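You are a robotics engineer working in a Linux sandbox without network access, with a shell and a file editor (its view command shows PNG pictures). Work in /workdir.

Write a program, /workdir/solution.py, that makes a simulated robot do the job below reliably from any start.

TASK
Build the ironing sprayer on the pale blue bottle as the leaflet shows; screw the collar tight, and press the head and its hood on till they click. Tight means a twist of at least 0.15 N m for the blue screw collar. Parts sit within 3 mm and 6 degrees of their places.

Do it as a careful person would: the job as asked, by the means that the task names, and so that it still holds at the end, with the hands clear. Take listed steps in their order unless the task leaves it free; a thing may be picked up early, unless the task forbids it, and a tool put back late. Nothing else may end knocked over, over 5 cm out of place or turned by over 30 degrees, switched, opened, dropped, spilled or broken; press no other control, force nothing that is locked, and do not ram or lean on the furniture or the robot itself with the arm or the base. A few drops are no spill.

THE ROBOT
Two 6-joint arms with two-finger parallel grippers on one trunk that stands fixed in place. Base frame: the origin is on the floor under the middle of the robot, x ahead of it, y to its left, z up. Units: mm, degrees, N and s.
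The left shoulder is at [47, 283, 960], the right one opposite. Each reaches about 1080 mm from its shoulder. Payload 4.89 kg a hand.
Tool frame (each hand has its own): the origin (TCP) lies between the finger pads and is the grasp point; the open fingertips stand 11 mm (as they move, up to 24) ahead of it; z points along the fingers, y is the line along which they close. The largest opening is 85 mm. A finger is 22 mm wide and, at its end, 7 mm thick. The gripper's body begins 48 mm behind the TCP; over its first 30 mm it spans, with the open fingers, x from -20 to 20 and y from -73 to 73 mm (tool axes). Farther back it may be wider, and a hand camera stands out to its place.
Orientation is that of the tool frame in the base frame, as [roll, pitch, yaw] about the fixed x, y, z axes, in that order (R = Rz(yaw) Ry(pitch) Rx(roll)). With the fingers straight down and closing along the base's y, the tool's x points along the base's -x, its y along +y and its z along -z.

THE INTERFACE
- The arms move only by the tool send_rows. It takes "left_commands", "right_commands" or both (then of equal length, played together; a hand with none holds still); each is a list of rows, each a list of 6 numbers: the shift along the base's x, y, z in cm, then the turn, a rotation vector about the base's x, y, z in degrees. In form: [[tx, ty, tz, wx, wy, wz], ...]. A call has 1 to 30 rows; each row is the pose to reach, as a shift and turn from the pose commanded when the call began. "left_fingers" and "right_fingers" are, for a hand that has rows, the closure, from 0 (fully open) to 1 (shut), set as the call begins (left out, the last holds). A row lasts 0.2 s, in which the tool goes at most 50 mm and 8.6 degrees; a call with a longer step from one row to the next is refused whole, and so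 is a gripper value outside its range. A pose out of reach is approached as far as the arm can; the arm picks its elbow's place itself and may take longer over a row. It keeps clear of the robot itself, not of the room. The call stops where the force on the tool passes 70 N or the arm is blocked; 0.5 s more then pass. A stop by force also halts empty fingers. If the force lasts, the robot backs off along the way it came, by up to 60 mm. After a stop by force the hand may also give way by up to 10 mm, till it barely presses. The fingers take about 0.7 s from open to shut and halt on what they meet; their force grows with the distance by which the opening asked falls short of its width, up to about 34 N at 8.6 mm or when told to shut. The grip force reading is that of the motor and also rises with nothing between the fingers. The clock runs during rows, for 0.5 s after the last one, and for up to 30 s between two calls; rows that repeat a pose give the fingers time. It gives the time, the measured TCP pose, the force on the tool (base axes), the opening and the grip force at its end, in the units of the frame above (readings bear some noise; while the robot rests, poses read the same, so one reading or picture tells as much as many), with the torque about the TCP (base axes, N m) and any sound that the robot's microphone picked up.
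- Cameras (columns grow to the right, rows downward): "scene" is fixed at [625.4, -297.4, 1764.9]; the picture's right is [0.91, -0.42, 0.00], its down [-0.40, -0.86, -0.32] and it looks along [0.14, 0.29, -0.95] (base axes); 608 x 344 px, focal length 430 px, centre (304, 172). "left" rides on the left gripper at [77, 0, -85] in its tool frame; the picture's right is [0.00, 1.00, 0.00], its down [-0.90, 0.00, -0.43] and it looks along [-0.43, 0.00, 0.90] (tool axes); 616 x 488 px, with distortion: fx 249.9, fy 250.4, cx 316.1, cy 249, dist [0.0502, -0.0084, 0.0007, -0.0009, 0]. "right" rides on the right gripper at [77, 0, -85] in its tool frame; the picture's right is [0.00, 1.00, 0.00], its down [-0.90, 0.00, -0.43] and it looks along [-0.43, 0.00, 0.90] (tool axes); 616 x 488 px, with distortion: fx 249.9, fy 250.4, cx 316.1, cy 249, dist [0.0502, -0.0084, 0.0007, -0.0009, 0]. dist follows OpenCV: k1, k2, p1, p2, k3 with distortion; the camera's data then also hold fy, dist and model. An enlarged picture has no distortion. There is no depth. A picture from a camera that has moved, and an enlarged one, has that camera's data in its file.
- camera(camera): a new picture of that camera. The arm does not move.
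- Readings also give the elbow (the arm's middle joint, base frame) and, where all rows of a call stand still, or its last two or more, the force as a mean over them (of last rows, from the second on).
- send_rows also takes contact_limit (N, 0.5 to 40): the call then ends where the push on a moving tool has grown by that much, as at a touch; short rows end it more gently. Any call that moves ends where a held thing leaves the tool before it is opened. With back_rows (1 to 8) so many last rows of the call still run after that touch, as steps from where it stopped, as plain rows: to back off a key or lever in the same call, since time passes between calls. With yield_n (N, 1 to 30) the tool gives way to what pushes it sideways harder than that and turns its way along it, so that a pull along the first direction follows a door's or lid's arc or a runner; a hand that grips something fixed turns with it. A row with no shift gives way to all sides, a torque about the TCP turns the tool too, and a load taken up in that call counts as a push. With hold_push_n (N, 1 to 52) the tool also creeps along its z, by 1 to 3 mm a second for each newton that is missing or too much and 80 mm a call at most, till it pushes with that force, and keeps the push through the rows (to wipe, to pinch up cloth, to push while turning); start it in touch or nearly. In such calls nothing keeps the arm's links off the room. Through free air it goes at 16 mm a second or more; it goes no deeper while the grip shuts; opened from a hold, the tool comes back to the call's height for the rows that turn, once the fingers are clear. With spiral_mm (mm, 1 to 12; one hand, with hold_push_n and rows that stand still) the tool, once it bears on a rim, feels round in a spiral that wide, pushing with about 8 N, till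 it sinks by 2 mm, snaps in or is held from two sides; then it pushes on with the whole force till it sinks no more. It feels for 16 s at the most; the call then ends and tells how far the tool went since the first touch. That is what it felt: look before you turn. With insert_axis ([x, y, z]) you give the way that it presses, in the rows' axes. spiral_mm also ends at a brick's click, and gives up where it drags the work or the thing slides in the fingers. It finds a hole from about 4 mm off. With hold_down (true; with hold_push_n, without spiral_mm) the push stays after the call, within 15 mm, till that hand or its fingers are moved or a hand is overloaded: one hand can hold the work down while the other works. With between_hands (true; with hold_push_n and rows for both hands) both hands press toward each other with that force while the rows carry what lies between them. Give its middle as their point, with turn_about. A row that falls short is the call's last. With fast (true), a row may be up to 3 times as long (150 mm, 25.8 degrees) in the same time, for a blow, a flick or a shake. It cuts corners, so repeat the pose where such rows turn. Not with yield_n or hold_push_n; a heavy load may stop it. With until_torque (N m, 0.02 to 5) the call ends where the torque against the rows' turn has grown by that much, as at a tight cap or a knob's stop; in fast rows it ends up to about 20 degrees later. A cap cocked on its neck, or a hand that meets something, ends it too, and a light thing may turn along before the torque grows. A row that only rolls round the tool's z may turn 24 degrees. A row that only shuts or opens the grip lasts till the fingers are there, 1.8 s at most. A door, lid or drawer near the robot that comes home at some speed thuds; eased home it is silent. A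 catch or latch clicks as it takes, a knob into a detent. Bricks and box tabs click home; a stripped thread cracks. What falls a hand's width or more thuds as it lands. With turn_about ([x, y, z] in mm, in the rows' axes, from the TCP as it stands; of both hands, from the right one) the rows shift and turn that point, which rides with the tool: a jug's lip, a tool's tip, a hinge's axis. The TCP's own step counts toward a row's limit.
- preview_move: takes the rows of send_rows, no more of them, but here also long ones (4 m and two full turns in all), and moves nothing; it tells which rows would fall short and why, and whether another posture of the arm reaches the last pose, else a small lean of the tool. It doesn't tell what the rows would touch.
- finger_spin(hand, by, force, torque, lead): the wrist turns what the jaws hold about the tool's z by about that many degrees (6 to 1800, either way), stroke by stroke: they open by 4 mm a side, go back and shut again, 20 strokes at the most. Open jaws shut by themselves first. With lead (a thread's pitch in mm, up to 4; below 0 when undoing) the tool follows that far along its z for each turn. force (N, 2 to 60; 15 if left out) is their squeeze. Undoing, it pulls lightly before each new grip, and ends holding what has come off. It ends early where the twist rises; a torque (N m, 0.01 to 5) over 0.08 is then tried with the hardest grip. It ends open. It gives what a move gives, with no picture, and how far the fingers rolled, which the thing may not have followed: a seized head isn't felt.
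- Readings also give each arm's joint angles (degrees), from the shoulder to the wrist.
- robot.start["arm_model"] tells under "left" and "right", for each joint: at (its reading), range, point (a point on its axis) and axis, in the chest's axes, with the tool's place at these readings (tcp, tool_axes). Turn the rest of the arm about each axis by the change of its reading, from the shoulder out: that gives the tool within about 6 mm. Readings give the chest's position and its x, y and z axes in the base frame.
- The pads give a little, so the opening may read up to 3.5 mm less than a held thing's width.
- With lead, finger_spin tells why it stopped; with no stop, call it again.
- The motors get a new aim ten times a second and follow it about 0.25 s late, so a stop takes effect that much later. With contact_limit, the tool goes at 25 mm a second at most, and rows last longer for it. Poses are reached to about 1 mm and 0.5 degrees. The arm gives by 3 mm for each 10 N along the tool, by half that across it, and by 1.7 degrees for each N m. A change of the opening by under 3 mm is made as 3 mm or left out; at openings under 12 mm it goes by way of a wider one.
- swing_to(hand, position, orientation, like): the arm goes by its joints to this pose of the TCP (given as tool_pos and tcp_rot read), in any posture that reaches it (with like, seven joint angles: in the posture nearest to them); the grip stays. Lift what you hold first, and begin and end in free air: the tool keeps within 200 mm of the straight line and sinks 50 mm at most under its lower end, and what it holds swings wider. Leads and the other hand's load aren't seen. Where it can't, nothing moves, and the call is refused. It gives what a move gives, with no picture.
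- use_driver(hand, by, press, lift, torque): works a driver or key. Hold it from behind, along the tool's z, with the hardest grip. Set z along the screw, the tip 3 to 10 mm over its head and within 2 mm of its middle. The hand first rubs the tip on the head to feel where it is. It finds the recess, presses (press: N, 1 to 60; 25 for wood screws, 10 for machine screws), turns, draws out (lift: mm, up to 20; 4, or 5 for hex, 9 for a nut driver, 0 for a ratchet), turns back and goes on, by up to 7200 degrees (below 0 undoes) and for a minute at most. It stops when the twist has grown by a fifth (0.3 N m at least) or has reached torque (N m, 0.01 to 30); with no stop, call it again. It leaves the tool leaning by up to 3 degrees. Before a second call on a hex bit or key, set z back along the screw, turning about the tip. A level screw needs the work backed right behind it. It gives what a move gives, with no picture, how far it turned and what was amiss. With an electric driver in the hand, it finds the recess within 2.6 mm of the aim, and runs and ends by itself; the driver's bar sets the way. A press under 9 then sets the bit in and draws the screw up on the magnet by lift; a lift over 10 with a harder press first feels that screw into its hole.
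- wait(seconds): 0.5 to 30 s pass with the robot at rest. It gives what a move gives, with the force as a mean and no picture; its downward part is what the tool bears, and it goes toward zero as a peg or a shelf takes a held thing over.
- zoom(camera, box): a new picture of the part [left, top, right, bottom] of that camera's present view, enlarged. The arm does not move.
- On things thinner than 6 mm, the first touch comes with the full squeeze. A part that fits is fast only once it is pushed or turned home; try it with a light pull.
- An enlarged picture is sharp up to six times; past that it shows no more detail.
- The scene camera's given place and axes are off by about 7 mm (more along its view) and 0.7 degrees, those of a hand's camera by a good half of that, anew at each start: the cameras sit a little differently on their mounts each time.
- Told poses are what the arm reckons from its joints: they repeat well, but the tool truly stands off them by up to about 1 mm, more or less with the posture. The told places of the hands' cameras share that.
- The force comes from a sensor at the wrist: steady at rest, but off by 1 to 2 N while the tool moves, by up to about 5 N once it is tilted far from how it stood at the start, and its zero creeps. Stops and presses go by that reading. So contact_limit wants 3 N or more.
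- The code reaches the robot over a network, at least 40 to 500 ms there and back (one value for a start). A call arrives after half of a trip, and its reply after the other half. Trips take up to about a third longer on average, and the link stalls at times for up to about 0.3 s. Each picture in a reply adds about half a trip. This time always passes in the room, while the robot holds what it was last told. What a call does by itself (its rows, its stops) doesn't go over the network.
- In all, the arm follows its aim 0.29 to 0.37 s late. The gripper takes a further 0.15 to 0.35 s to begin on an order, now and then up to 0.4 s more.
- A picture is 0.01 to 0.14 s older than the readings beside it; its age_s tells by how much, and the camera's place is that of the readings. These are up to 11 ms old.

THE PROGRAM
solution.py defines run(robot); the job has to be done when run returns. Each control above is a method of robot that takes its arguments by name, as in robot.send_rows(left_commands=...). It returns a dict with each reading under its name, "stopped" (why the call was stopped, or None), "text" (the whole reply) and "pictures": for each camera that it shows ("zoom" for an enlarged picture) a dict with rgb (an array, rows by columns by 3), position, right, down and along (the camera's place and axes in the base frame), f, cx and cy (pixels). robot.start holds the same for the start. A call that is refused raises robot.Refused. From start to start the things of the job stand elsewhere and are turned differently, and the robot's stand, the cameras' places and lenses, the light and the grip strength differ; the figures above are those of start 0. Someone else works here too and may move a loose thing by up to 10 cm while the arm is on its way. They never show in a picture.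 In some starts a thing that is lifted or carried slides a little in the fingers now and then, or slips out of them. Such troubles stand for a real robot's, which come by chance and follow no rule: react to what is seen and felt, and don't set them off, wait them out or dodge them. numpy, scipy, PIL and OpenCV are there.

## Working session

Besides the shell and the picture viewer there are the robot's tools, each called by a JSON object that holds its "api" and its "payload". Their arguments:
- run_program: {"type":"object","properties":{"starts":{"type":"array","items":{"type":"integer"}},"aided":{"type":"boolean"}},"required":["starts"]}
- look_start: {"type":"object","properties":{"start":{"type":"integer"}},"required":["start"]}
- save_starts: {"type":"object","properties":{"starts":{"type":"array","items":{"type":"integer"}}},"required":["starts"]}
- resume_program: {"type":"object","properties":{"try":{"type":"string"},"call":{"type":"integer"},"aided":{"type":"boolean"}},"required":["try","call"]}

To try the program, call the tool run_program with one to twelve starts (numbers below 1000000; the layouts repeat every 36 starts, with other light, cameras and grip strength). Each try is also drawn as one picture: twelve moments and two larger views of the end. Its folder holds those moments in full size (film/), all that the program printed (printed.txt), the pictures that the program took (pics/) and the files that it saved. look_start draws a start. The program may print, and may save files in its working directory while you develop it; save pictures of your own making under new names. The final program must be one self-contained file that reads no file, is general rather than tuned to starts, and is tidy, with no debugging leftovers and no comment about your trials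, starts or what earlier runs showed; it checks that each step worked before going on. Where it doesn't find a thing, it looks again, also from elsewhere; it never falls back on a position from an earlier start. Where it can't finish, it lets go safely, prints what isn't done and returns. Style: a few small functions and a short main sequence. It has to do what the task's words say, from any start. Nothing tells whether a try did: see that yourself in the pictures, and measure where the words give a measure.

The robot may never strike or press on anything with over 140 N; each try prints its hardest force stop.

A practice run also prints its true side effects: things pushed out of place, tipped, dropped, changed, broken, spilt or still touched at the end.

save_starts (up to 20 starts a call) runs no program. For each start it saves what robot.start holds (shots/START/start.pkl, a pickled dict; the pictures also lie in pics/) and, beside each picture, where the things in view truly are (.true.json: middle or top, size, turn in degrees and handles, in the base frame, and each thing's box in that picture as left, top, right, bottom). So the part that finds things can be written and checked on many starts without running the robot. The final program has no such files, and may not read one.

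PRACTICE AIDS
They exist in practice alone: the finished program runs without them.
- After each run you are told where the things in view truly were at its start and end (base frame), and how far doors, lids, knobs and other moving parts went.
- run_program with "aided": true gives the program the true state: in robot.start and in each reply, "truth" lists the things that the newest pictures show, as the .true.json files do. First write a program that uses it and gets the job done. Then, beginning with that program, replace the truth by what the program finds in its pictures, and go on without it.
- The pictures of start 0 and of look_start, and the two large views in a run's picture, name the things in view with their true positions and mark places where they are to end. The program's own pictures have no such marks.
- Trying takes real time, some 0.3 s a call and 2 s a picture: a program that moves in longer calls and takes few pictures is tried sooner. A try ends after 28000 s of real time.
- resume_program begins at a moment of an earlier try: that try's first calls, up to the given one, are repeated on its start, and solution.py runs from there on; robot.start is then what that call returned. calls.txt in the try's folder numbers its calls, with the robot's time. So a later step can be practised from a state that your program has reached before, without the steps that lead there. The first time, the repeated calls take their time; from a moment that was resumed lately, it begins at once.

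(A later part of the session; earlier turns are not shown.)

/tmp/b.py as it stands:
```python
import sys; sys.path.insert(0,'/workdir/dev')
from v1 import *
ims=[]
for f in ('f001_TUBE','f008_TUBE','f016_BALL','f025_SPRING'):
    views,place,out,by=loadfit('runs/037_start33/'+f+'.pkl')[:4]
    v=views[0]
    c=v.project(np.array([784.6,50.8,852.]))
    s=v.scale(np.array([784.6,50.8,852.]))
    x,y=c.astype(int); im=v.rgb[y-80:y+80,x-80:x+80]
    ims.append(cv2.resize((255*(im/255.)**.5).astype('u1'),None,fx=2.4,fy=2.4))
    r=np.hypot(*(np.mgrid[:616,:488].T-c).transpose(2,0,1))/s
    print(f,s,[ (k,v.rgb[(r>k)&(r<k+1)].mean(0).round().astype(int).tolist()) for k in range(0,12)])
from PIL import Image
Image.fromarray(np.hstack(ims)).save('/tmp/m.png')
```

```bash
cd /workdir; sed -n 1,420p dev/b.py
```

```text
# ---------------------------------------------------------------- the arms

STRETCH = 812


class Hand:
    """One arm with its gripper and camera. It may hold a part: load is its grip on it, and ready tells
    whether the part can be mounted with that grip."""

    def __init__(self, robot, side):
        self.robot, self.side = robot, side
        self.sign = 1 if side == "left" else -1
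        self.base = np.array(robot.start["chest position"]) + [60, 420 * self.sign, 0]
        self.parking = pose([460, 350 * self.sign, 1110], attitude(-40 * self.sign, -15))
        self.mount, self.bias = CAMERA, np.zeros(3)
        self.other, self.elbow_room = None, np.inf
        self.part, self.load, self.ready, self.clicked = None, None, False, False
        self.read(robot.start)
        self.aim = self.tool

    def read(self, reply):
        rotation = Rotation.from_euler("xyz", reply[self.side + "_tcp_rot"], degrees=True).as_matrix()
        self.tool = pose(reply[self.side + "_tool_pos"] + self.bias, rotation)
        self.width, self.squeeze = reply[self.side + "_grip_width"], reply[self.side + "_grasp_force"]
        self.text = reply["text"]

    def posture(self, tool):
        """The arm's heading, the way from its shoulder to its wrist, and the last joint's angle for a tool pose."""
        wrist = apply(tool, [0, 0, -242]) - self.base
        bearing = heading(wrist) + self.sign * np.degrees(np.arcsin(min(1, 134 / norm(wrist[:2]))))
        across = spin(bearing)[:, 1]
        link = np.cross(tool[:3, 2], across)
        link /= norm(link)
        wrist = wrist - 100 * link
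        last = np.degrees(np.arctan2(np.cross(tool[:3, 0], -link) @ tool[:3, 2], -link @ tool[:3, 0]))
        return bearing, wrist - across * (wrist @ across), last

    def reaches(self, tool, spare=9):
        """Whether the arm gets there with its forearm clear of the board and of the furniture beside it."""
        _, wrist, last = self.posture(tool)
        _, y, z = self.base + wrist
        is_clear = self.sign * y < self.elbow_room and z > MAT_HEIGHT + 85
        return is_clear and norm(wrist) < STRETCH - spare and abs(last) < 169

    def within_reach(self, tool):
        """The pose, drawn toward the shoulder if it lies too far out."""
        wrist = self.posture(tool)[1]
        return shifted(tool, -wrist * [1, 1, 0] * max(0, norm(wrist) - STRETCH) * norm(wrist) / norm(wrist[:2]) ** 2)

    def yaw(self, tool):
        """The tool's yaw, counted on from the arm's heading so that it follows the last joint."""
        bearing = self.posture(tool)[0]
        return bearing + wrap(heading(tool[:3, 1]) - 90 - bearing)

    def between(self, start, end, step):
        """Poses from start to end; the turn about the vertical goes the way the last joint allows."""
        yaws = self.yaw(start), self.yaw(end)
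        leans = [spin(-yaw) @ tool[:3, :3] for yaw, tool in zip(yaws, (start, end))]
        swing, shift = turn_vector(leans[1] @ leans[0].T), end[:3, 3] - start[:3, 3]
        count = int(max(norm(shift) / step, np.hypot(yaws[1] - yaws[0], norm(swing)) / 7.5)) + 1
        poses = [pose(start[:3, 3] + shift * k, spin(np.interp(k, (0, 1), yaws)) @ turn(swing * k) @ leans[0])
                 for k in np.arange(1, count + 1) / count]
        poses = [self.within_reach(each) for each in poses]
        longest = max(norm(a[:3, 3] - b[:3, 3]) for a, b in zip([start] + poses, poses))
        return poses if longest < 48 or step < 3 else self.between(start, end, step * 0.7)

    def play(self, poses, **options):
        """Run through the poses. Returns whether a limit among the options ended the move."""
        for first in range(0, len(poses), 22):
            batch = poses[first:first + 22]
            rows = [[*(p[:3, 3] - self.aim[:3, 3]) / 10, *turn_vector(p[:3, :3] @ self.aim[:3, :3].T)] for p in batch]
            reply = self.robot.send_rows(**{self.side + "_commands": np.round(rows, 4).tolist()}, **options)
            self.read(reply)
            self.other.read(reply)
            stop = reply["stopped"]
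            self.aim = self.tool if stop or "out of reach" in self.text else batch[-1]
            self.clicked |= "snap" in self.text
            if "thud" in self.text or stop and "asked" not in stop:
                raise Trouble(stop or "something fell")
            if stop:
                return True
        return False

    def move(self, *goals, step=36.0, **options):
        poses = [self.aim]
        for goal in goals:
            poses += self.between(poses[-1], self.within_reach(goal), step)
        return self.play(poses[1:] + poses[-1:], **options)

    def travel(self, goal, height=1000):
        """Go to a pose by way of the free air above the board."""
        self.aim = self.tool
        self.move(*[raised(each, max(0, height - each[2, 3])) for each in (self.aim, goal)], goal)

    def park(self):
        if norm(self.tool - self.parking) > 10:
            self.travel(self.parking, 1030)

    def settle(self, goal):
        """Go to a pose close by and correct what the joints leave over."""
        self.move(goal, step=15)
        for _ in range(2):
            error = np.r_[goal[:3, 3] - self.tool[:3, 3], turn_vector(goal[:3, :3] @ self.tool[:3, :3].T)]
            if norm(error[:3]) < 0.4 and norm(error[3:]) < 0.5:
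                break
            self.play([nudged(self.aim, 0.8 * error)] * 2)

    def glide(self, goal, **options):
        """Move slowly from a settled pose, keeping its correction."""
        return self.move(shifted(self.aim, goal[:3, 3] - self.tool[:3, 3]), step=3, **options)

    def open_to(self, width):
        self.play([self.aim] * 2, **{self.side + "_fingers": float(np.clip(1 - width / 85.5, 0, 1))})

    def release(self, lift, wider=11):
        """Open the fingers a little and go up."""
        self.part, self.load, self.ready = None, None, False
        self.open_to(self.width + wider)
        self.move(raised(self.aim, lift), step=15)

    def look(self, point, size):
        """A picture that shows at least `size` mm around the point."""
        seen = apply(inv(self.tool @ self.mount), point)
        u, v = np.array([316, 249]) + 250 * seen[:2] / seen[2]
        half = np.clip(250 * size / seen[2], 41, 244) * np.array([616 / 488, 1])
        u, v = np.clip([u, v], half, [616, 488] - half)
        box = np.round([u - half[0], v - half[1], u + half[0], v + half[1]]).tolist()
        picture = self.robot.zoom(camera=self.side, box=box)["pictures"]["zoom"]
        axes = np.array([picture["right"], picture["down"], picture["along"]]).T
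        tool = pose(self.tool[:3, 3], Rotation.from_matrix(axes @ CAMERA[:3, :3].T).as_matrix())
        screens = [(finger_shape(hand.width), hand.tool) for hand in (self, self.other)]
        return View(picture, tool, tool @ self.mount, screens)

    def look_with_both(self, point, size):
        return [self.look(point, size), self.other.look(point, size)]

    def vantage(self, point, yaw, lean, distance, above=0.0):
        """The tool pose from which the camera sees the point `above` degrees off its axis, away from the fingers."""
        rotation = attitude(yaw, lean)
        ray = apply(self.mount, distance * turn([above, 0, 0])[:, 2])
        return pose(np.asarray(point) - rotation @ ray, rotation)

    def toward(self, frame):
        return heading(frame[:3, 3] - self.base)

    def watch(self, rim, work_heading):
        """Stand off to the side of the other hand, which points along work_heading, and face the bottle's top."""
        self.open_to(85.5)
        self.travel(self.vantage(apply(rim, [0, 0, 25]), work_heading - 95 * self.sign, -42, 285), 1030)


def calibrate(hand, rim):
    """Find how the hand's camera sits on its mount from several views of the bottle's rim. Returns the rim's pose."""
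    views, values = [], np.zeros(9)
    for yaw, lean, distance, above in ((-45, -38, 190, 5), (0, -45, 170, 10), (45, -35, 280, 5), (130, 38, 260, 10),
                                       (155, 35, 170, -10), (155, 42, 280, -10)):
        hand.move(hand.vantage(rim[:3, 3], hand.toward(rim) + hand.sign * yaw, lean, distance, above))
        views.append(hand.look(rim[:3, 3], 32))

    def residuals(values):
        for view in views:
            view.camera = view.tool @ CAMERA @ nudged(pose(), values[:6])
        errors = [misfit(shifted(rim, values[6:]), view, match) for view, match in found]
        return np.r_[np.concatenate(errors), values[:3] / 4, values[3:6] / 0.4]

    def neck_in(view, doubt, reach):
        guess = shifted(rim, values[6:])
        starts = [shifted(guess, depth * doubt * view.camera[:3, 2]) for depth in (0, 1.5, -1.5, 3, -3, 4.5, -4.5)]
        return best_fit((fit(NECK, [view], start, [doubt] * 3 + [0] * 3, reach) for start in starts), 0.9)

    for doubt, reach, fewest in ((5, 18, 2), (3, 9, 3), (2, 4, 4), (1, 0, 5)):
        fits = [neck_in(view, doubt, reach) for view in views]
        found = [(view, matches(NECK, seen, view, 0.2)) for view, (seen, score) in zip(views, fits) if score > 0.65]
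        if len(found) < fewest:
            raise Trouble("the bottle's neck is not seen clearly")
        values = least_squares(residuals, values, loss="soft_l1", f_scale=0.7).x
        residuals(values)
    hand.mount = CAMERA @ nudged(pose(), values[:6])
    return shifted(rim, values[6:])


@lru_cache(maxsize=None)
def gripper_points(width):
    """Points all over the gripper, its camera and its wrist (tool frame), as it opens by 9 mm from this width."""
    tip, half = fingertip(width), width / 2
    boxes = [(-11, 11, half, half + 12, tip - 38, tip), (-8, 8, half + 12, half + 18.5, tip - 38, tip - 5),
             (-19, 19, half, half + 34.5, tip - 50, tip - 34), (-20, 20, 0, half / 2 + 50, -50, tip - 50),
             (-20, 20, 0, half / 4 + 63, -95, -50), (-38, 38, 0, 38, -200, -95), (-50, 50, 0, 50, -290, -200),
             (38, 98, 0, 15, -125, -81), (-60, -28, 0, 24, -125, -78)]
    points = []
    for box in boxes:
        spacing = 4 if box[4] > -40 else 9
        axes = [np.linspace(low, high, int((high - low) / spacing) + 2) for low, high in zip(box[::2], box[1::2])]
        points.append(np.stack(np.meshgrid(*axes), axis=-1).reshape(-1, 3))
    points = np.vstack(points)
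    return np.vstack([points, points * [1, -1, 1]])


# ---------------------------------------------------------------- the parts and their board

MAT_HEIGHT = 762.0
RIM_HEIGHT = 125.0
ROD_TOP = 36.5
NOSE_HEADING = 89.0

# Hues as log(red / green) and log(blue / green), taken against the mat's own.
HUES = {"mat": (0, 0), "grey": (0.19, 0.04), "wood": (0.42, -0.22), "wood's edge": (0.2, -0.12), "pale": (-0.07, 0.17),
        "blue": (-0.2, 0.42), "green": (-0.42, -0.3), "red": (0.95, -0.06), "yellow": (0.34, -0.8)}


class Column:
    """Something fixed on the board: a square of this half side, grown by a radius, up to its top."""

    def __init__(self, x, y, half, radius, top):
        self.shape, self.place, self.half, self.radius, self.top = self, pose([x, y, 0]), half, radius, top
        grid = np.mgrid[-45:46, -45:46, top:top + 1].reshape(3, -1).T
        self.cloud = grid[self.holds(grid)]

    def holds(self, points):
        outside = norm(np.maximum(abs(points[..., :2]) - self.half, 0), axis=-1)
        return (outside <= self.radius) & (points[..., 2] <= self.top)


# The bottle in its pocket, and the holders of the parts.
FIXTURES = [Column(*each) for each in (
    (0, 0, 42, 0, 28), (0, 0, 17, 12, 85), (0, 0, 0, 29, 102), (0, 0, 0, 16, 125), (-120, 110, 0, 11, 14),
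    (-120, 175, 0, 15, 23), (-120, 240, 0, 8.5, 40), (-15, 120, 0, 4, 15), (-15, 185, 0, 4, 11), (-15, 250, 0, 12.5, 7),
    (-120, -110, 0, 6, 13), (-120, -269, 0, 8, 24), (-10, -137.5, 9, 0, 76), (-10, -205, 9, 0, 14))]
POST = block(-23.5, -5.5, 9, -63, 12.5)

Grip = namedtuple("Grip", "tool width askew", defaults=[False])


def pad_grip(point, width, yaw, lean, pad=(-11, 0)):
    """The grip that lays a spot of the pads (across the finger, back from its tip) on a point."""
    rotation = attitude(yaw, lean)
    return Grip(pose(np.asarray(point) - rotation @ [pad[0], 0, fingertip(width) - pad[1]], rotation), width)


def corner_grips(width, contact, *setbacks):
    """Grips on a round part with the pads' corners, which touch it from a given height up."""
    return [pad_grip([-back, 0, contact - back * np.tan(np.radians(lean))], width, 180, lean)
            for back in setbacks for lean in (35, 45, 22)]


class Part:
    """look: its hue and range of shades. stand: its holder on the board, if it has one.
    seat: its place on the rim, or on the head for the head's own parts.
    rests: the ways in which it can lie on the mat, and grips: those that it is mounted with; the best come first."""

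    def __init__(self, name, shape, look, stand, seat, squeeze, rests, grips):
        self.name, self.shape, (self.hue, self.shade) = name, shape, look
        self.stand, self.seat = stand and pose(stand, spin(90)), pose(seat)
        self.squeeze, self.grips = squeeze, grips
        grid = np.mgrid[-25:45:0.6, -18.3:18.4:0.6, -48.3:82:0.9].reshape(3, -1).T
        inside = grid[shape.holds(grid)]
        self.cloud = inside[np.random.default_rng(0).permutation(len(inside))[:3000]]
        self.low, self.high = inside.min(axis=0), inside.max(axis=0)
        self.middle, self.size = (self.low + self.high) / 2, norm(self.high - self.low) / 2
        self.rests = [raised(rest, 0.3 - apply(rest, inside)[:, 2].min()) for rest in rests]
        self.round = isinstance(shape, (Lathe, Ball))

    def spins_freely(self, place):
        return self.round and abs(place[2, 2]) > 0.9

    def alike(self, place):
        """The poses that cannot be told from this one."""
        if self.spins_freely(place):
            return [place @ pose(rotation=spin(yaw)) for yaw in range(0, 360, 6)]
        if self.shape is SPRING:
            return [place, place @ pose(2 * self.middle * [0, 0, 1]) @ tipped(0, 180)]
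        return [place @ tipped(0, roll) for roll in range(0, 360, 90)] if self.shape is NOZZLE else [place]


DARK, ANY, LIGHT = (-3, -0.25), (-3, 3), (0.1, 3)
UP, ON_EDGE, OVER, SIDES = tipped(0), tipped(78), tipped(180), [tipped(0, 90), tipped(0, -90)]
seal = Part("seal", SEAL, ("grey", DARK), (-120, 110, 8), (0, 0, -6), 3.5,
            [UP, tipped(66), ON_EDGE, OVER], corner_grips(27.8, 3, 0.8))
barrel = Part("barrel", BARREL, ("grey", LIGHT), (-120, 175, 0), (0, 0, -46), 5,
              [UP, tipped(84), OVER], corner_grips(27.8, 41, 4, 9))
tube = Part("dip tube", TUBE, ("grey", LIGHT), (-120, 240, 0), (0, 0, -113.5), 5,
            [tipped(87)], corner_grips(13.1, 69, 3.5, 11))
ball = Part("ball", BALL, ("grey", ANY), (-15, 120, 15.7), (0, 0, -36.8), 3.5,
            [UP], corner_grips(8.6, 0.6, 0.8) + corner_grips(8.6, 2, 0.8))
spring = Part("spring", SPRING, ("grey", ANY), (-15, 185, 0), (0, 0, -33.5), 3.5,
              [UP, tipped(90)], corner_grips(12.6, 15.1, 3, 8, 12))
piston = Part("piston", PISTON, ("green", ANY), (-15, 250, 0), (0, 0, -9.5), 5,
              [UP, tipped(95)], corner_grips(7.2, 33.8, 4, 11) + [pad_grip([2, 0, 41], 7.2, 180, 53, (11, 0))])
bush = Part("bush", BUSH, ("yellow", ANY), (-120, -110, 8), (0, 0, 1), 5,
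            [UP, ON_EDGE, OVER], corner_grips(27.8, 0.5, 1.2) + corner_grips(27.8, 2.4, 0.8))
collar = Part("collar", COLLAR, ("blue", ANY), None, (0, 0, -9.5), 5,
              [UP, tipped(90), OVER], corner_grips(35.8, 7, 2, 7))
head = Part("head", HEAD, ("grey", LIGHT), (-120, -269, 14), (0, 0, 25.5), 8,
            [UP, tipped(-34), *SIDES, tipped(-90), OVER], [pad_grip([0, 0, 18.3], 18, 180, 45, (0, 9))])
trigger = Part("trigger", TRIGGER, ("blue", ANY), (-10, -123.5, 63.5), (21.2, 0, 17.8), 6,
               [tipped(-82), OVER, *SIDES, tipped(99)],
               [pad_grip([-5.5, 0, 12.5], 16, 180, lean, (-12.3, 20)) for lean in (28, 36, 45)]
               + [pad_grip([11.6, 0, -11], 16, 0, 45)])
nozzle = Part("nozzle", NOZZLE, ("red", ANY), (-10, -214.4, 22), (26.3, 0, 17.8), 6,
              [UP, tipped(90), tipped(-90)], [pad_grip([13.5, 0, -4], 16, 180, lean) for lean in (45, 52)])
hood = Part("hood", HOOD, ("blue", ANY), None, (-4, 0, 9.2), 8,
            [UP, *SIDES, tipped(90), tipped(-90), OVER], [pad_grip([-1, 0, 16], 25, 180, 45, (0, 9))])
PARTS = [seal, barrel, tube, ball, spring, piston, bush, collar, head, trigger, nozzle, hood]
HIDDEN = [tube, ball, spring]


class Ground:
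    """A height map of what stands on the board, to tell how much room a gripper or a part has."""

    def __init__(self, board, points):
        self.board = board
        heights = np.full((800, 1400), -50, "f4")
        np.maximum.at(heights, self.cells(points), points[:, 2])
        discs = {gap: cv2.getStructuringElement(cv2.MORPH_ELLIPSE, (2 * gap + 3,) * 2) for gap in (1, 2, 3, 5, 8)}
        self.levels = {gap: np.maximum(cv2.dilate(heights, disc) + gap, 0.8 if gap > 2 else -0.2)
                       for gap, disc in discs.items()}

    @staticmethod
    def cells(points):
        return tuple(np.clip(np.rint(points[:, :2]).astype(int) + [500, 700], 0, [799, 1399]).T)

    def room(self, frame, points):
        points = apply(inv(self.board) @ frame, points)
        cells = self.cells(points)
        return max([gap for gap, heights in self.levels.items() if (points[:, 2] > heights[cells]).all()], default=0)


class Bench:
    """The two arms, the board (origin under the bottle's axis) and what is known of the parts: where each was last
    seen, which may have fallen over, how far those on the nose stand forward, and the steps done."""

    def __init__(self, robot):
        self.left, self.right = self.hands = Hand(robot, "left"), Hand(robot, "right")
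        self.left.other, self.right.other = self.right, self.left
        self.board, self.places, self.upset, self.slack, self.done = None, {}, set(), {}, []

    @property
    def rim(self):
        return raised(self.board, RIM_HEIGHT)

    @property
    def mounted(self):
        return [part for part in PARTS if any(step.part is part for step in self.done)]

    def seat(self, part):
        """Where a part belongs; for the collar, where it lies before it is screwed down."""
        if part is head:
            return head_pose(self, working_heading(self, self.right))
        return self.rim if part is collar else (self.rim if part.round else self.places[head]) @ part.seat

    def hands_near(self, part):
        """Both hands, the one on the part's side first."""
        return self.hands[::1 if (inv(self.board) @ self.places.get(part, self.board))[1, 3] > -20 else -1]

    def on_stand(self, part):
        return part.stand is not None and norm((self.places[part] - self.board @ part.stand)[:3, 3]) < 5

    def surroundings(self, part):
        """Everything on the board, each with its pose, but for a part, its holder and whatever it was mistaken for."""
        middle = apply(self.places[part], part.middle)
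        columns = [each for each in FIXTURES
                   if not (self.on_stand(part) and norm((part.stand - each.place)[:2, 3]) < 20)]
        others = [(other, place) for other, place in self.places.items()
                  if norm(apply(place, other.middle) - middle) > 9]
        return [(each, self.board @ each.place) for each in columns] + others

    def ground(self, part):
        clouds = [apply(inv(self.board) @ place, thing.cloud) for thing, place in self.surroundings(part)]
        return Ground(self.board, np.vstack(clouds))

    def screens(self, part):
        """What may hide some of a loose part."""
        return [(thing.shape, place) for thing, place in self.surroundings(part)
                if norm((place - self.places[part])[:2, 3]) < 120]

    def stack(self):
        """The neck with what shows of the round parts on it."""
        shown = [part for part in self.mounted if part in (seal, barrel, piston, bush, collar)]
        return Group(NECK, *[(part.shape, part.seat) for part in shown])


# ---------------------------------------------------------------- finding things

def hues_of(colours):
    return colours[..., ::2] - colours[..., 1:2]


def large_areas(mask):
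    mask = cv2.morphologyEx(mask.astype("u1"), cv2.MORPH_OPEN, np.ones((5, 5)))
    _, labels, stats, _ = cv2.connectedComponentsWithStats(mask)
    return np.isin(labels, 1 + np.flatnonzero(stats[1:, 4] > 0.1 * stats[1:, 4].max(initial=0)))


def mat_pixels(view):
    """The large greenish areas tell which hue the mat has in this camera."""
    hues = hues_of(cv2.GaussianBlur(view.image, (0, 0), 1.5))
    greenish = large_areas((hues.sum(axis=-1) < -0.17) & (hues.max(axis=-1) < 0.05))
    return large_areas(norm(hues - np.median(hues[greenish], axis=0), axis=-1) < 0.12)


def find_board(bench):
    """Find the green mat, then the bottle on it, and set both cameras and arms by the bottle's rim."""
    for x, y in ((800, 60), (720, 0), (880, 120)):
        points = []
        for hand in bench.hands:
            spot = [x, y + 220 * hand.sign, MAT_HEIGHT]
            hand.move(hand.vantage(spot, 0, -5, 520, 15))
            view = hand.look(spot, 1000)
            points += view.point(np.argwhere(mat_pixels(view))[::7, ::-1], MAT_HEIGHT)[:, :2].tolist()
        middle, sides, angle = cv2.minAreaRect(np.float32(points or [[0, 0]]))
        if abs(np.sort(sides) - [330, 890]).max() > 42:
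            continue
        rim = pose([*middle, MAT_HEIGHT], spin((angle + 45) % 90 - 45)) @ pose([45, 0, RIM_HEIGHT])
        bench.left.elbow_room = rim[1, 3] + 490
        try:
            bench.right.park()
            rim = calibrate(bench.left, rim)
            bench.left.park()
            bench.right.bias += (rim - calibrate(bench.right, rim))[:3, 3]
            bench.right.park()
```

```bash
cd /workdir; sed -n 420,830p dev/b.py
```

```text
            bench.right.park()
        except Trouble:
            continue
        bench.board = raised(rim, -RIM_HEIGHT)
        return [survey(bench, hand) for hand in bench.hands]
    raise Trouble("the board with the bottle is not seen")


def patches(view, board, blanks):
    """Patches on the mat that are not of its colour: (hue, shade, pixels). The points in blanks are left out."""
    colour = view.image - np.median(view.image[mat_pixels(view)], axis=0)
    nearest = norm(hues_of(colour)[:, :, None] - np.array([*HUES.values()]), axis=-1).argmin(axis=-1)

    def level(height):
        return apply(inv(board), view.point(np.mgrid[:616, :488].T, board[2, 3] + height))[..., :2]

    on_mat = (abs(level(0) + [45, 0]) < [160, 444]).all(axis=-1)
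    for height, radius in ((40, 28), (65, 28), (90, 28), (125, 22), (165, 30)):
        on_mat &= norm(level(height), axis=-1) > radius
    for point in blanks:
        cv2.circle(on_mat.view("u1"), view.project(point).astype(int).tolist(), 2, 0, -1)
    for index, hue in enumerate(HUES):
        mask = cv2.morphologyEx(((nearest == index) & on_mat).astype("u1"), cv2.MORPH_OPEN, np.ones((3, 3)))
        count, labels, stats, _ = cv2.connectedComponentsWithStats(mask)
        for label in range(1, count):
            if 20 < stats[label, 4] < 9000 and any(part.hue == hue for part in PARTS):
                yield hue, colour[labels == label].mean(), np.argwhere(labels == label)[:, ::-1]


def silhouette(view, part, place):
    """The pixels that a part covers."""
    pixels = np.rint(view.project(apply(place, part.cloud))).astype(int)
    corner = pixels.min(axis=0) - 4
    mask = np.zeros(pixels.max(axis=0) - corner + 5, "u1")
    mask[tuple((pixels - corner).T)] = 1
    return np.argwhere(cv2.morphologyEx(mask, cv2.MORPH_CLOSE, np.ones((4, 4)))) + corner


def overlap(pixels, others):
    shared = len(np.intersect1d(pixels @ [1, 4096], others @ [1, 4096], assume_unique=True))
    return shared / (len(pixels) + len(others) - shared)


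def laid_over(view, pixels, part, place):
    """Shift a part over the mat until it covers a patch: (overlap, pose)."""
    height = apply(place, part.middle)[2]
    middle = view.point(pixels.mean(axis=0), height)
    place = shifted(place, middle - apply(place, part.middle))
    covered = silhouette(view, part, place)
    slip = np.rint(pixels.mean(axis=0) - covered.mean(axis=0)).astype(int)
    return overlap(covered + slip, pixels), shifted(place, middle - view.point(covered.mean(axis=0), height))


def explanations(bench, view, pixels, part):
    """How well the part, on its holder or loose on the mat, would account for a patch: (merit, pose)."""
    if part.stand is not None:
        yield 1.6 * overlap(silhouette(view, part, bench.board @ part.stand), pixels), bench.board @ part.stand
    for rest in part.rests if part in bench.upset else [rest for rest in part.rests if tilt(rest) < 1]:
        yaws = [0] if part.spins_freely(rest) else range(0, 360, 8)
        laid = [laid_over(view, pixels, part, bench.board @ pose(rotation=spin(yaw)) @ rest) for yaw in yaws]
        peaks = maximum_filter1d([merit for merit, _ in laid], 5, mode="wrap")
        yield from (each for each, peak in zip(laid, peaks) if each[0] == peak)


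def sightings(bench, view, blanks):
    """For each loose part, the poses in which it accounts for a patch about as well as any part does; best first."""
    seen = {part: [] for part in PARTS if part not in bench.mounted}
    for hue, shade, pixels in patches(view, bench.board, blanks):
        options = [(merit, place, part) for part in seen if part.hue == hue and part.shade[0] < shade < part.shade[1]
                   for merit, place in explanations(bench, view, pixels, part)]
        least = max([0.55] + [merit - 0.15 for merit, _, _ in options])
        for merit, place, part in options:
            if merit > least:
                seen[part].append((merit, place))
    return {part: sorted(ranked, key=lambda each: -each[0]) for part, ranked in seen.items() if ranked}


def survey(bench, hand, shift=(0, 0), blanks=()):
    """Look over the hand's half of the board and note where the loose parts are. Returns their sightings."""
    spot = apply(bench.board, [-70, 185 * hand.sign, 0])
    hand.other.park()
    hand.travel(shifted(hand.vantage(spot, 0, -10, 400, 15), [shift[0], shift[1] * hand.sign, 0]), 1030)
    seen = sightings(bench, hand.look(spot, 215), blanks)
    bench.places.update({part: ranked[0][1] for part, ranked in seen.items() if ranked[0][0] > 0.75})
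    return seen


def fit_loose(part, shape, views, place, screens):
    """Fit a part that rests on the mat or on its holder."""
    lying, free = tilt(place) > 1, part.spins_freely(place)
    give = [3, 3, 0.5 * (lying or len(views) > 1), 1.5 * lying, 1.5 * lying, 0 if free else 5]
    middle = pose(apply(place, part.middle))
    starts = [middle @ pose(rotation=spin(yaw)) @ inv(middle) @ place for yaw in ([0] if free else [0, 4, -4, 8, -8])]
    return best_fit((fit(shape, views, start, give, 6, screens) for start in starts), 0.8)


def fit_leaning(bench, part, views, places):
    """Fit a part that leans on something, from poses tipped away from these."""
    def refit(place):
        return fit(part.shape, views, place, [3, 3, 2, 6, 6, 6], 6, bench.screens(part))

    def tipped_off(place, vector):
        place = pose(apply(place, part.middle), turn(vector) @ place[:3, :3]) @ pose(-part.middle)
        return raised(place, bench.board[2, 3] - apply(place, part.cloud)[:, 2].min())

    starts = [tipped_off(place, angle * axis) for angle in (-25, 25, -12, 12) for place in places
              for axis in place[:3, :2 if part.round else 3].T if abs(axis[2]) < 0.5]
    return best_fit((refit(refit(start)[0]) for start in starts), 0.8)


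def inspect(bench, hand, part, places):
    """Decide between poses of a part by close looks from two open sides. Notes the best and tells if it will do.
    If none fits, the part may have been half hidden before, or it may lean on something."""
    bench.places[part], middle, views, wide_views = places[0], apply(places[0], part.middle), [], []
    screens = bench.screens(part)

    def is_hidden(tool):
        ray = np.linspace(middle, (tool @ hand.mount)[:3, 3], 60)[2:]
        return any(shape.holds(apply(inv(place), ray)).any() for shape, place in screens)

    def best_of(places):
        fits = [fit_loose(part, part.shape, views, place, screens) for place in places]
        return max(fits, key=lambda each: sum(view.evidence(part.shape, each[0], screens) for view in views))

    tools = [hand.vantage(middle, hand.toward(places[0]) + swing, -12, 260) for swing in (-50, 50, 0, -90, 90)]
    for tool in sorted(tools, key=is_hidden)[:2]:
        hand.travel(tool)
        views.append(hand.look(middle, part.size + 10))
        wide_views.append(hand.look(middle, 215))
    place, score = best_of(places)
    if score < 0.6:
        seen = [each for view in wide_views for _, each in sightings(bench, view, ()).get(part, [])[:6]]
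        place, score = best_of([place] + [each for each in seen if norm(apply(each, part.middle) - middle) < 35])
    if score < 0.6 and part is not ball:
        leaning = fit_leaning(bench, part, views, [place, *places[:2]])
        place, score = leaning if leaning[1] > 0.65 else (place, score)
    bench.places[part] = place
    return score > 0.45


def find(bench, part):
    """Look for a part and note its pose. If need be, look from other places too, and at last without the other parts,
    as it may lie against one of its own colour."""
    hands = bench.hands_near(part)
    others = [point for other, place in bench.places.items() if other is not part
              for point in apply(place, other.cloud)]
    for shift, blanks in (((0, 0), []), ((0, 0), []), ((110, -120), []), ((-40, 70), []), ((0, 0), others)):
        for hand in hands:
            ranked = survey(bench, hand, shift, blanks).get(part, [])
            places = [place for merit, place in ranked[:12] if merit > ranked[0][0] - 0.12]
            plain = len(places) == 1 and ranked[0][0] > 0.8 and part not in bench.upset
            if plain or places and inspect(bench, hand, part, places):
                return
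        bench.upset.add(part)
    find_on_bottle(bench, part)


def face_top(bench):
    """Bring both cameras to bear on the bottle's top, from above and from the side. Returns the upper hand."""
    hand = bench.left if bench.left.load else bench.right
    yaw = hand.toward(bench.rim) - 40 * hand.sign
    middle = apply(bench.places[head], [10, 0, 18]) if head in bench.mounted else apply(bench.rim, [0, 0, 30])
    hand.other.park()
    hand.travel(hand.vantage(middle, yaw, -20, 235, 16), 1030)
    hand.other.watch(bench.rim, yaw - 15 * hand.sign)
    return hand


def find_on_bottle(bench, part):
    """A part that slipped out over the bottle may have stayed there, or even have fallen into its place."""
    if part in HIDDEN:
        raise InPlace if seen_in_barrel(bench, bench.right, part) else Trouble(f"the {part.name} was not found")
    hand, screens = face_top(bench), [(bench.stack(), bench.rim)]
    if head in bench.mounted:
        measure_head(bench, hand)
        screens.append((head_group(bench, riders(bench)), bench.places[head]))
    seat, way = bench.seat(part), np.eye(3)[0 if part in (trigger, nozzle) else 2]
    views = hand.look_with_both(apply(seat, part.middle + 10 * way), 48)
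    leans = sorted(product((0, 12, -12), repeat=2), key=norm)
    starts = [seat @ pose(out * way) @ tipped(*lean) for lean in leans for out in range(0, 40, 7)]
    fits = (fit(part.shape, views, start, [2, 2, 2, 3, 3, 0 if part.round else 3], 6, screens) for start in starts)
    place, score = best_fit((each for each in fits if (inv(seat) @ each[0])[:3, 3] @ way > -1.8), 0.7)
    if score < 0.42:
        raise Trouble(f"the {part.name} was not found")
    bench.places[part], bench.slack[part] = place, (inv(seat) @ place)[0, 3]
    if part in (trigger, nozzle) or is_seated(part, place, seat):
        raise InPlace


# ---------------------------------------------------------------- picking up

Option = namedtuple("Option", "merit room hand grip place")


def grip_options(ground, places, choices):
    """Of the choices (hand, grip), the earlier preferred, and of a part's poses: those within reach and with room."""
    for (rank, (hand, grip)), place in product(enumerate(choices), places):
        tool = place @ grip.tool
        if abs(tool[2, 1]) < 0.2 and hand.reaches(tool) and hand.reaches(raised(tool, 45)):
            room = ground.room(tool, gripper_points(grip.width))
            if room and norm(apply(tool, [0, 0, -200]) - hand.other.parking[:3, 3]) > 300:
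                awkward = abs(hand.yaw(tool) - hand.toward(place) - 170 * hand.sign * (tool[2, 0] > 0)) / 200
                merit = room - 6 * (room < 3) - 6 * grip.askew - 4 * rank / len(choices) - awkward
                yield Option(merit, room, hand, grip, place)


def by_merit(options):
    return sorted(options, key=lambda option: -option[0])


def is_held(hand, width):
    return hand.squeeze > 2.5 and abs(hand.width + 0.2 - width) < 3.5


def check_hold(hand, width):
    if not is_held(hand, width):
        raise Trouble("the part is not in the fingers as it should be")


def take(bench, part, hand, grip, place):
    """Close in on a part, grip it and lift it."""
    pegged = part is trigger and bench.on_stand(part)
    hand.other.park()
    hand.open_to(grip.width + 22)
    hand.travel(raised(place @ grip.tool, 42))
    view = hand.look(apply(place, part.middle), min(part.size + 6, 36))
    shape = Group(TRIGGER, POST) if pegged else Group(BALL, GLEAM) if part is ball else part.shape
    place, score = fit_loose(part, shape, [view], place, bench.screens(part))
    if score < 0.45:
        raise Trouble(f"the {part.name} is not where it was seen")
    goal = place @ grip.tool
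    hand.open_to(grip.width + 9)
    hand.settle(raised(goal, 30))
    bench.upset.add(part)
    if hand.glide(goal, contact_limit=5):
        raise Trouble(f"the fingers met something beside the {part.name}")
    hand.settle(goal)
    hand.open_to(grip.width / 5 if grip.askew else grip.width - part.squeeze)
    grip = grip._replace(width=hand.width) if grip.askew else grip
    check_hold(hand, grip.width)
    hand.part, hand.load = part, grip
    if pegged:
        hand.move(shifted(hand.aim, 16 * place[:3, 0]), step=3)
    hand.move(raised(hand.aim, 45), step=12)
    check_hold(hand, grip.width)


def free_spot(bench, ground, side):
    """An empty spot on the mat, as near as may be to a handy one on the given side."""
    grid = np.mgrid[-1:1.01:0.04, -1:1.01:0.04].reshape(2, -1).T
    disc = np.c_[grid, np.ones(len(grid))][norm(grid, axis=1) <= 1]
    spots = sorted(np.mgrid[-165:-40:15, -390:391:15].reshape(2, -1).T, key=lambda spot: norm(spot - [-150, side]))
    for radius in (60, 45, 30):
        for spot in spots[:200]:
            if ground.room(bench.board @ pose([*spot, 0]), disc * [radius, radius, 2]):
                return bench.board @ pose([*spot, 0])
    raise Trouble("there is no free spot on the mat")


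def let_go(bench, hand, lift, wider=11):
    bench.places[hand.part] = held_pose(hand)
    hand.release(lift, wider)


def set_down(bench, hand, place):
    hand.travel(raised(place @ hand.load.tool, 15))
    hand.glide(raised(place @ hand.load.tool, -0.5), contact_limit=3)
    let_go(bench, hand, 60, 24)


def put_aside(bench, hand):
    """Set what the hand holds, if anything, on a free spot."""
    if hand.load:
        place = pose(free_spot(bench, bench.ground(hand.part), 200 * hand.sign)[:3, 3], held_pose(hand)[:3, :3])
        points = np.vstack([hand.part.cloud, apply(hand.load.tool, gripper_points(hand.load.width))])
        set_down(bench, hand, raised(place, -(points @ place[2, :3]).min()))


@lru_cache(maxsize=None)
def pinches(part, rest):
    """Grips that can be lowered onto a part lying in the rest of this number; the firm and upright ones first."""
    cloud, grips = apply(part.rests[rest], part.cloud), []
    swept = np.vstack([cloud - [0, 0, lift] for lift in (0, 6, 12, 20, 30)])
    middle, size = cloud.mean(axis=0), np.ptp(cloud, axis=0)
    heights = {1.5, 4.3, max(4.3, size[2] / 2 - 4), max(4.3, size[2] - 9)}
    yaws = np.arange(0, 360, 180 if part.spins_freely(part.rests[rest]) else 22.5)
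    for yaw, lean, shift, height in product(yaws, (0, 8, -8, 20, -20, 35, -35, 46, -46, 56), (0, 1, -1), heights):
        spot, askew = middle + shift * np.maximum(0.3 * size, 8) * spin(yaw)[:, 0], yaw % 90 > 0
        tip = pose(spot, attitude(yaw, lean)) @ pose([np.clip(lean / 3.5, -11, 11), 0, 0])
        tip = raised(tip, height - apply(tip, [[11, 0, 0], [-11, 0, 0]])[:, 2].min())
        x, y, z = apply(inv(tip), swept).T
        inset = np.minimum(11 - abs(x), -z)
        held, passed = y[:len(cloud)][inset[:len(cloud)] > 1.5], y[inset > -0.7]
        is_firm = len(held) > (400 if askew else 5) and np.ptp(passed) < np.ptp(held) + 0.8 + 4 * askew
        if is_firm and np.ptp(passed) < 72 and z[abs(x) < 22].min() > -44:
            width = round(np.ptp(passed) + 0.3)
            tool = inv(part.rests[rest]) @ tip @ pose([0, (passed.min() + passed.max()) / 2, -fingertip(width)])
            grips.append((min(len(held) / len(cloud), 0.5) - abs(lean) / 150, Grip(tool, width, askew)))
    return [grip for _, grip in by_merit(grips)]


def drop(grip, rest):
    """How far above a resting pose the part has to be let go for the gripper to clear the mat."""
    return max(0, 1.4 - apply(rest @ grip.tool, gripper_points(grip.width))[:, 2].min())


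def tippings(bench, part, start, end):
    """The choices (hand, grip) that take a part from the rest of one number to that of another."""
    grips = [grip for grip in pinches(part, start)
             if start == end or not grip.askew and drop(grip, part.rests[end]) < 9]
    return list(product(bench.hands_near(part), sorted(grips, key=lambda grip: drop(grip, part.rests[end]))))


def slide_ways(bench, part):
    """Ways to slide a part over the mat under a shut fingertip: (merit, hand, tool pose, shift)."""
    ground, place = bench.ground(part), bench.places[part]
    cloud = apply(place, part.cloud)
    tops = [max(cloud, key=lambda point: 12 * point[2] - norm((point - spot)[:2]) ** 2)
            for spot in [cloud.mean(axis=0), *cloud[:8]]]
    choices = [(hand, pad_grip(top, 0, yaw, lean, (-11 * np.sign(lean), 0))) for top, lean, yaw, hand
               in product(tops, (0, 20, -20, 35, -35, 46, -46, 56), range(0, 360, 20), bench.hands)]
    touches = by_merit(grip_options(ground, [pose()], choices))
    for yaw, length in product(range(60, 301, 15), (75, 50, 30)):
        path = [pose(shift) for shift in np.linspace(0, length * spin(yaw)[:, 0], 7)[1:]]
        stays_on_mat = -175 < apply(inv(bench.board) @ path[-1], tops[0])[0] < 95
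        if stays_on_mat and all(ground.room(raised(step @ place, 3), part.cloud) for step in path):
            for touch in touches[:60]:
                if all(any(grip_options(ground, [step], [(touch.hand, touch.grip)])) for step in path):
                    yield touch.merit + length / 8 - abs(yaw - 180) / 20, touch.hand, touch.grip.tool, path[-1][:3, 3]
                    break


def slide_out(bench, part):
    """Draw a part that no grip gets at into the open."""
    ways = by_merit(slide_ways(bench, part))
    if not ways:
        raise Trouble(f"there is no room to grip the {part.name}")
    _, hand, tool, shift = ways[0]
    hand.other.park()
    hand.open_to(0)
    hand.travel(raised(tool, 30))
    hand.settle(raised(tool, 12))
    hand.glide(raised(tool, -8), contact_limit=3)
    hand.move(raised(hand.aim, -1.5), shifted(hand.aim, shift - [0, 0, 2.5]), step=4, contact_limit=14)
    hand.move(raised(hand.aim, 45), step=12)


def reposition(bench, part, working):
    """Set a part down in the open, tipped and turned toward a pose in which one of the working grips can take it."""
    ground, start, moves = bench.ground(part), bench.places[part], []
    now = int(np.argmin([norm(rest[2, :3] - start[2, :3]) for rest in part.rests]))
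    spot = free_spot(bench, ground, 0 if part is trigger else 200 * working[0][0].sign)
    for number, rest in enumerate(part.rests[:now + 1]):
        goals = [pose(rotation=spin(yaw)) @ rest for yaw in range(0, 360, 12)]
        goals = [spot @ shifted(goal, apply(goal, part.middle) * [-1, -1, 0]) for goal in goals]
        for onward in (working, *(tippings(bench, part, number, better) for better in range(number))):
            handy = [any(option.room > 3 for option in grip_options(ground, [goal], onward)) for goal in goals]
            if any(handy):
                break
        progress = 13 if onward is working else (12 - number) * (number < now)
        margins = np.sum([np.roll(handy, k) for k in range(-2, 3)], axis=0)
        for lift in by_merit(grip_options(ground, part.alike(start)[::2], tippings(bench, part, now, number)))[:16]:
            fall = drop(lift.grip, rest)
            moves += [(progress + lift.merit - fall / 2 + margin + put.merit / 3, lift, put.place)
                      for goal, margin in zip(goals, margins)
                      for put in grip_options(ground, [raised(goal, fall)], [(lift.hand, lift.grip)])]
    if not moves:
        return slide_out(bench, part)
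    _, lift, goal = by_merit(moves)[0]
    take(bench, part, lift.hand, lift.grip, lift.place)
    set_down(bench, lift.hand, goal)


def pick(bench, part, working, prepare=lambda hand: None):
    """Find a part and take it in one of the working grips, given as (hand, grip). Returns the hand.
    As soon as that is chosen, prepare is called with it."""
    for hand in bench.hands:
        if hand.part is part and hand.ready:
            prepare(hand)
            return hand
        put_aside(bench, hand)
    for _ in range(7):
        find(bench, part)
        for option in by_merit(grip_options(bench.ground(part), part.alike(bench.places[part]), working)):
            if option.room > 1 or bench.on_stand(part):
                prepare(option.hand)
                take(bench, part, option.hand, option.grip, option.place)
                option.hand.ready = True
                return option.hand
        reposition(bench, part, working)
    raise Trouble(f"the {part.name} cannot be gripped")


def held_pose(hand):
    return hand.tool @ inv(hand.load.tool)


def measure_held(hand, part, screens):
    """See with both cameras how the part sits in the fingers by now: it may have slid or swung between the pads."""
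    check_hold(hand, hand.load.width)
    views = hand.look_with_both(apply(held_pose(hand), part.middle), part.size + 8)
    pads = pose([0, 0, fingertip(hand.width) - 5])
    give = [2, 0.3, 2, 0, 0, 0] if part is ball else [2, 0.3, 2, 0.7, 2.5, 0.7]

    def swung(swing):
        held = tipped(swing) @ inv(hand.load.tool @ pads)
        place, score = fit(Group((part.shape, held)), views, hand.tool @ pads, give, 7, screens, hand.tool[:3, :3])
        return inv(place @ held) @ hand.tool, score - abs(swing) / 150

    swings = sorted(np.arange(-7, 8) * 90 / part.size, key=abs)
    tool, score = best_fit((swung(swing) for swing in swings if abs(swing) < 18), 0.8)
```

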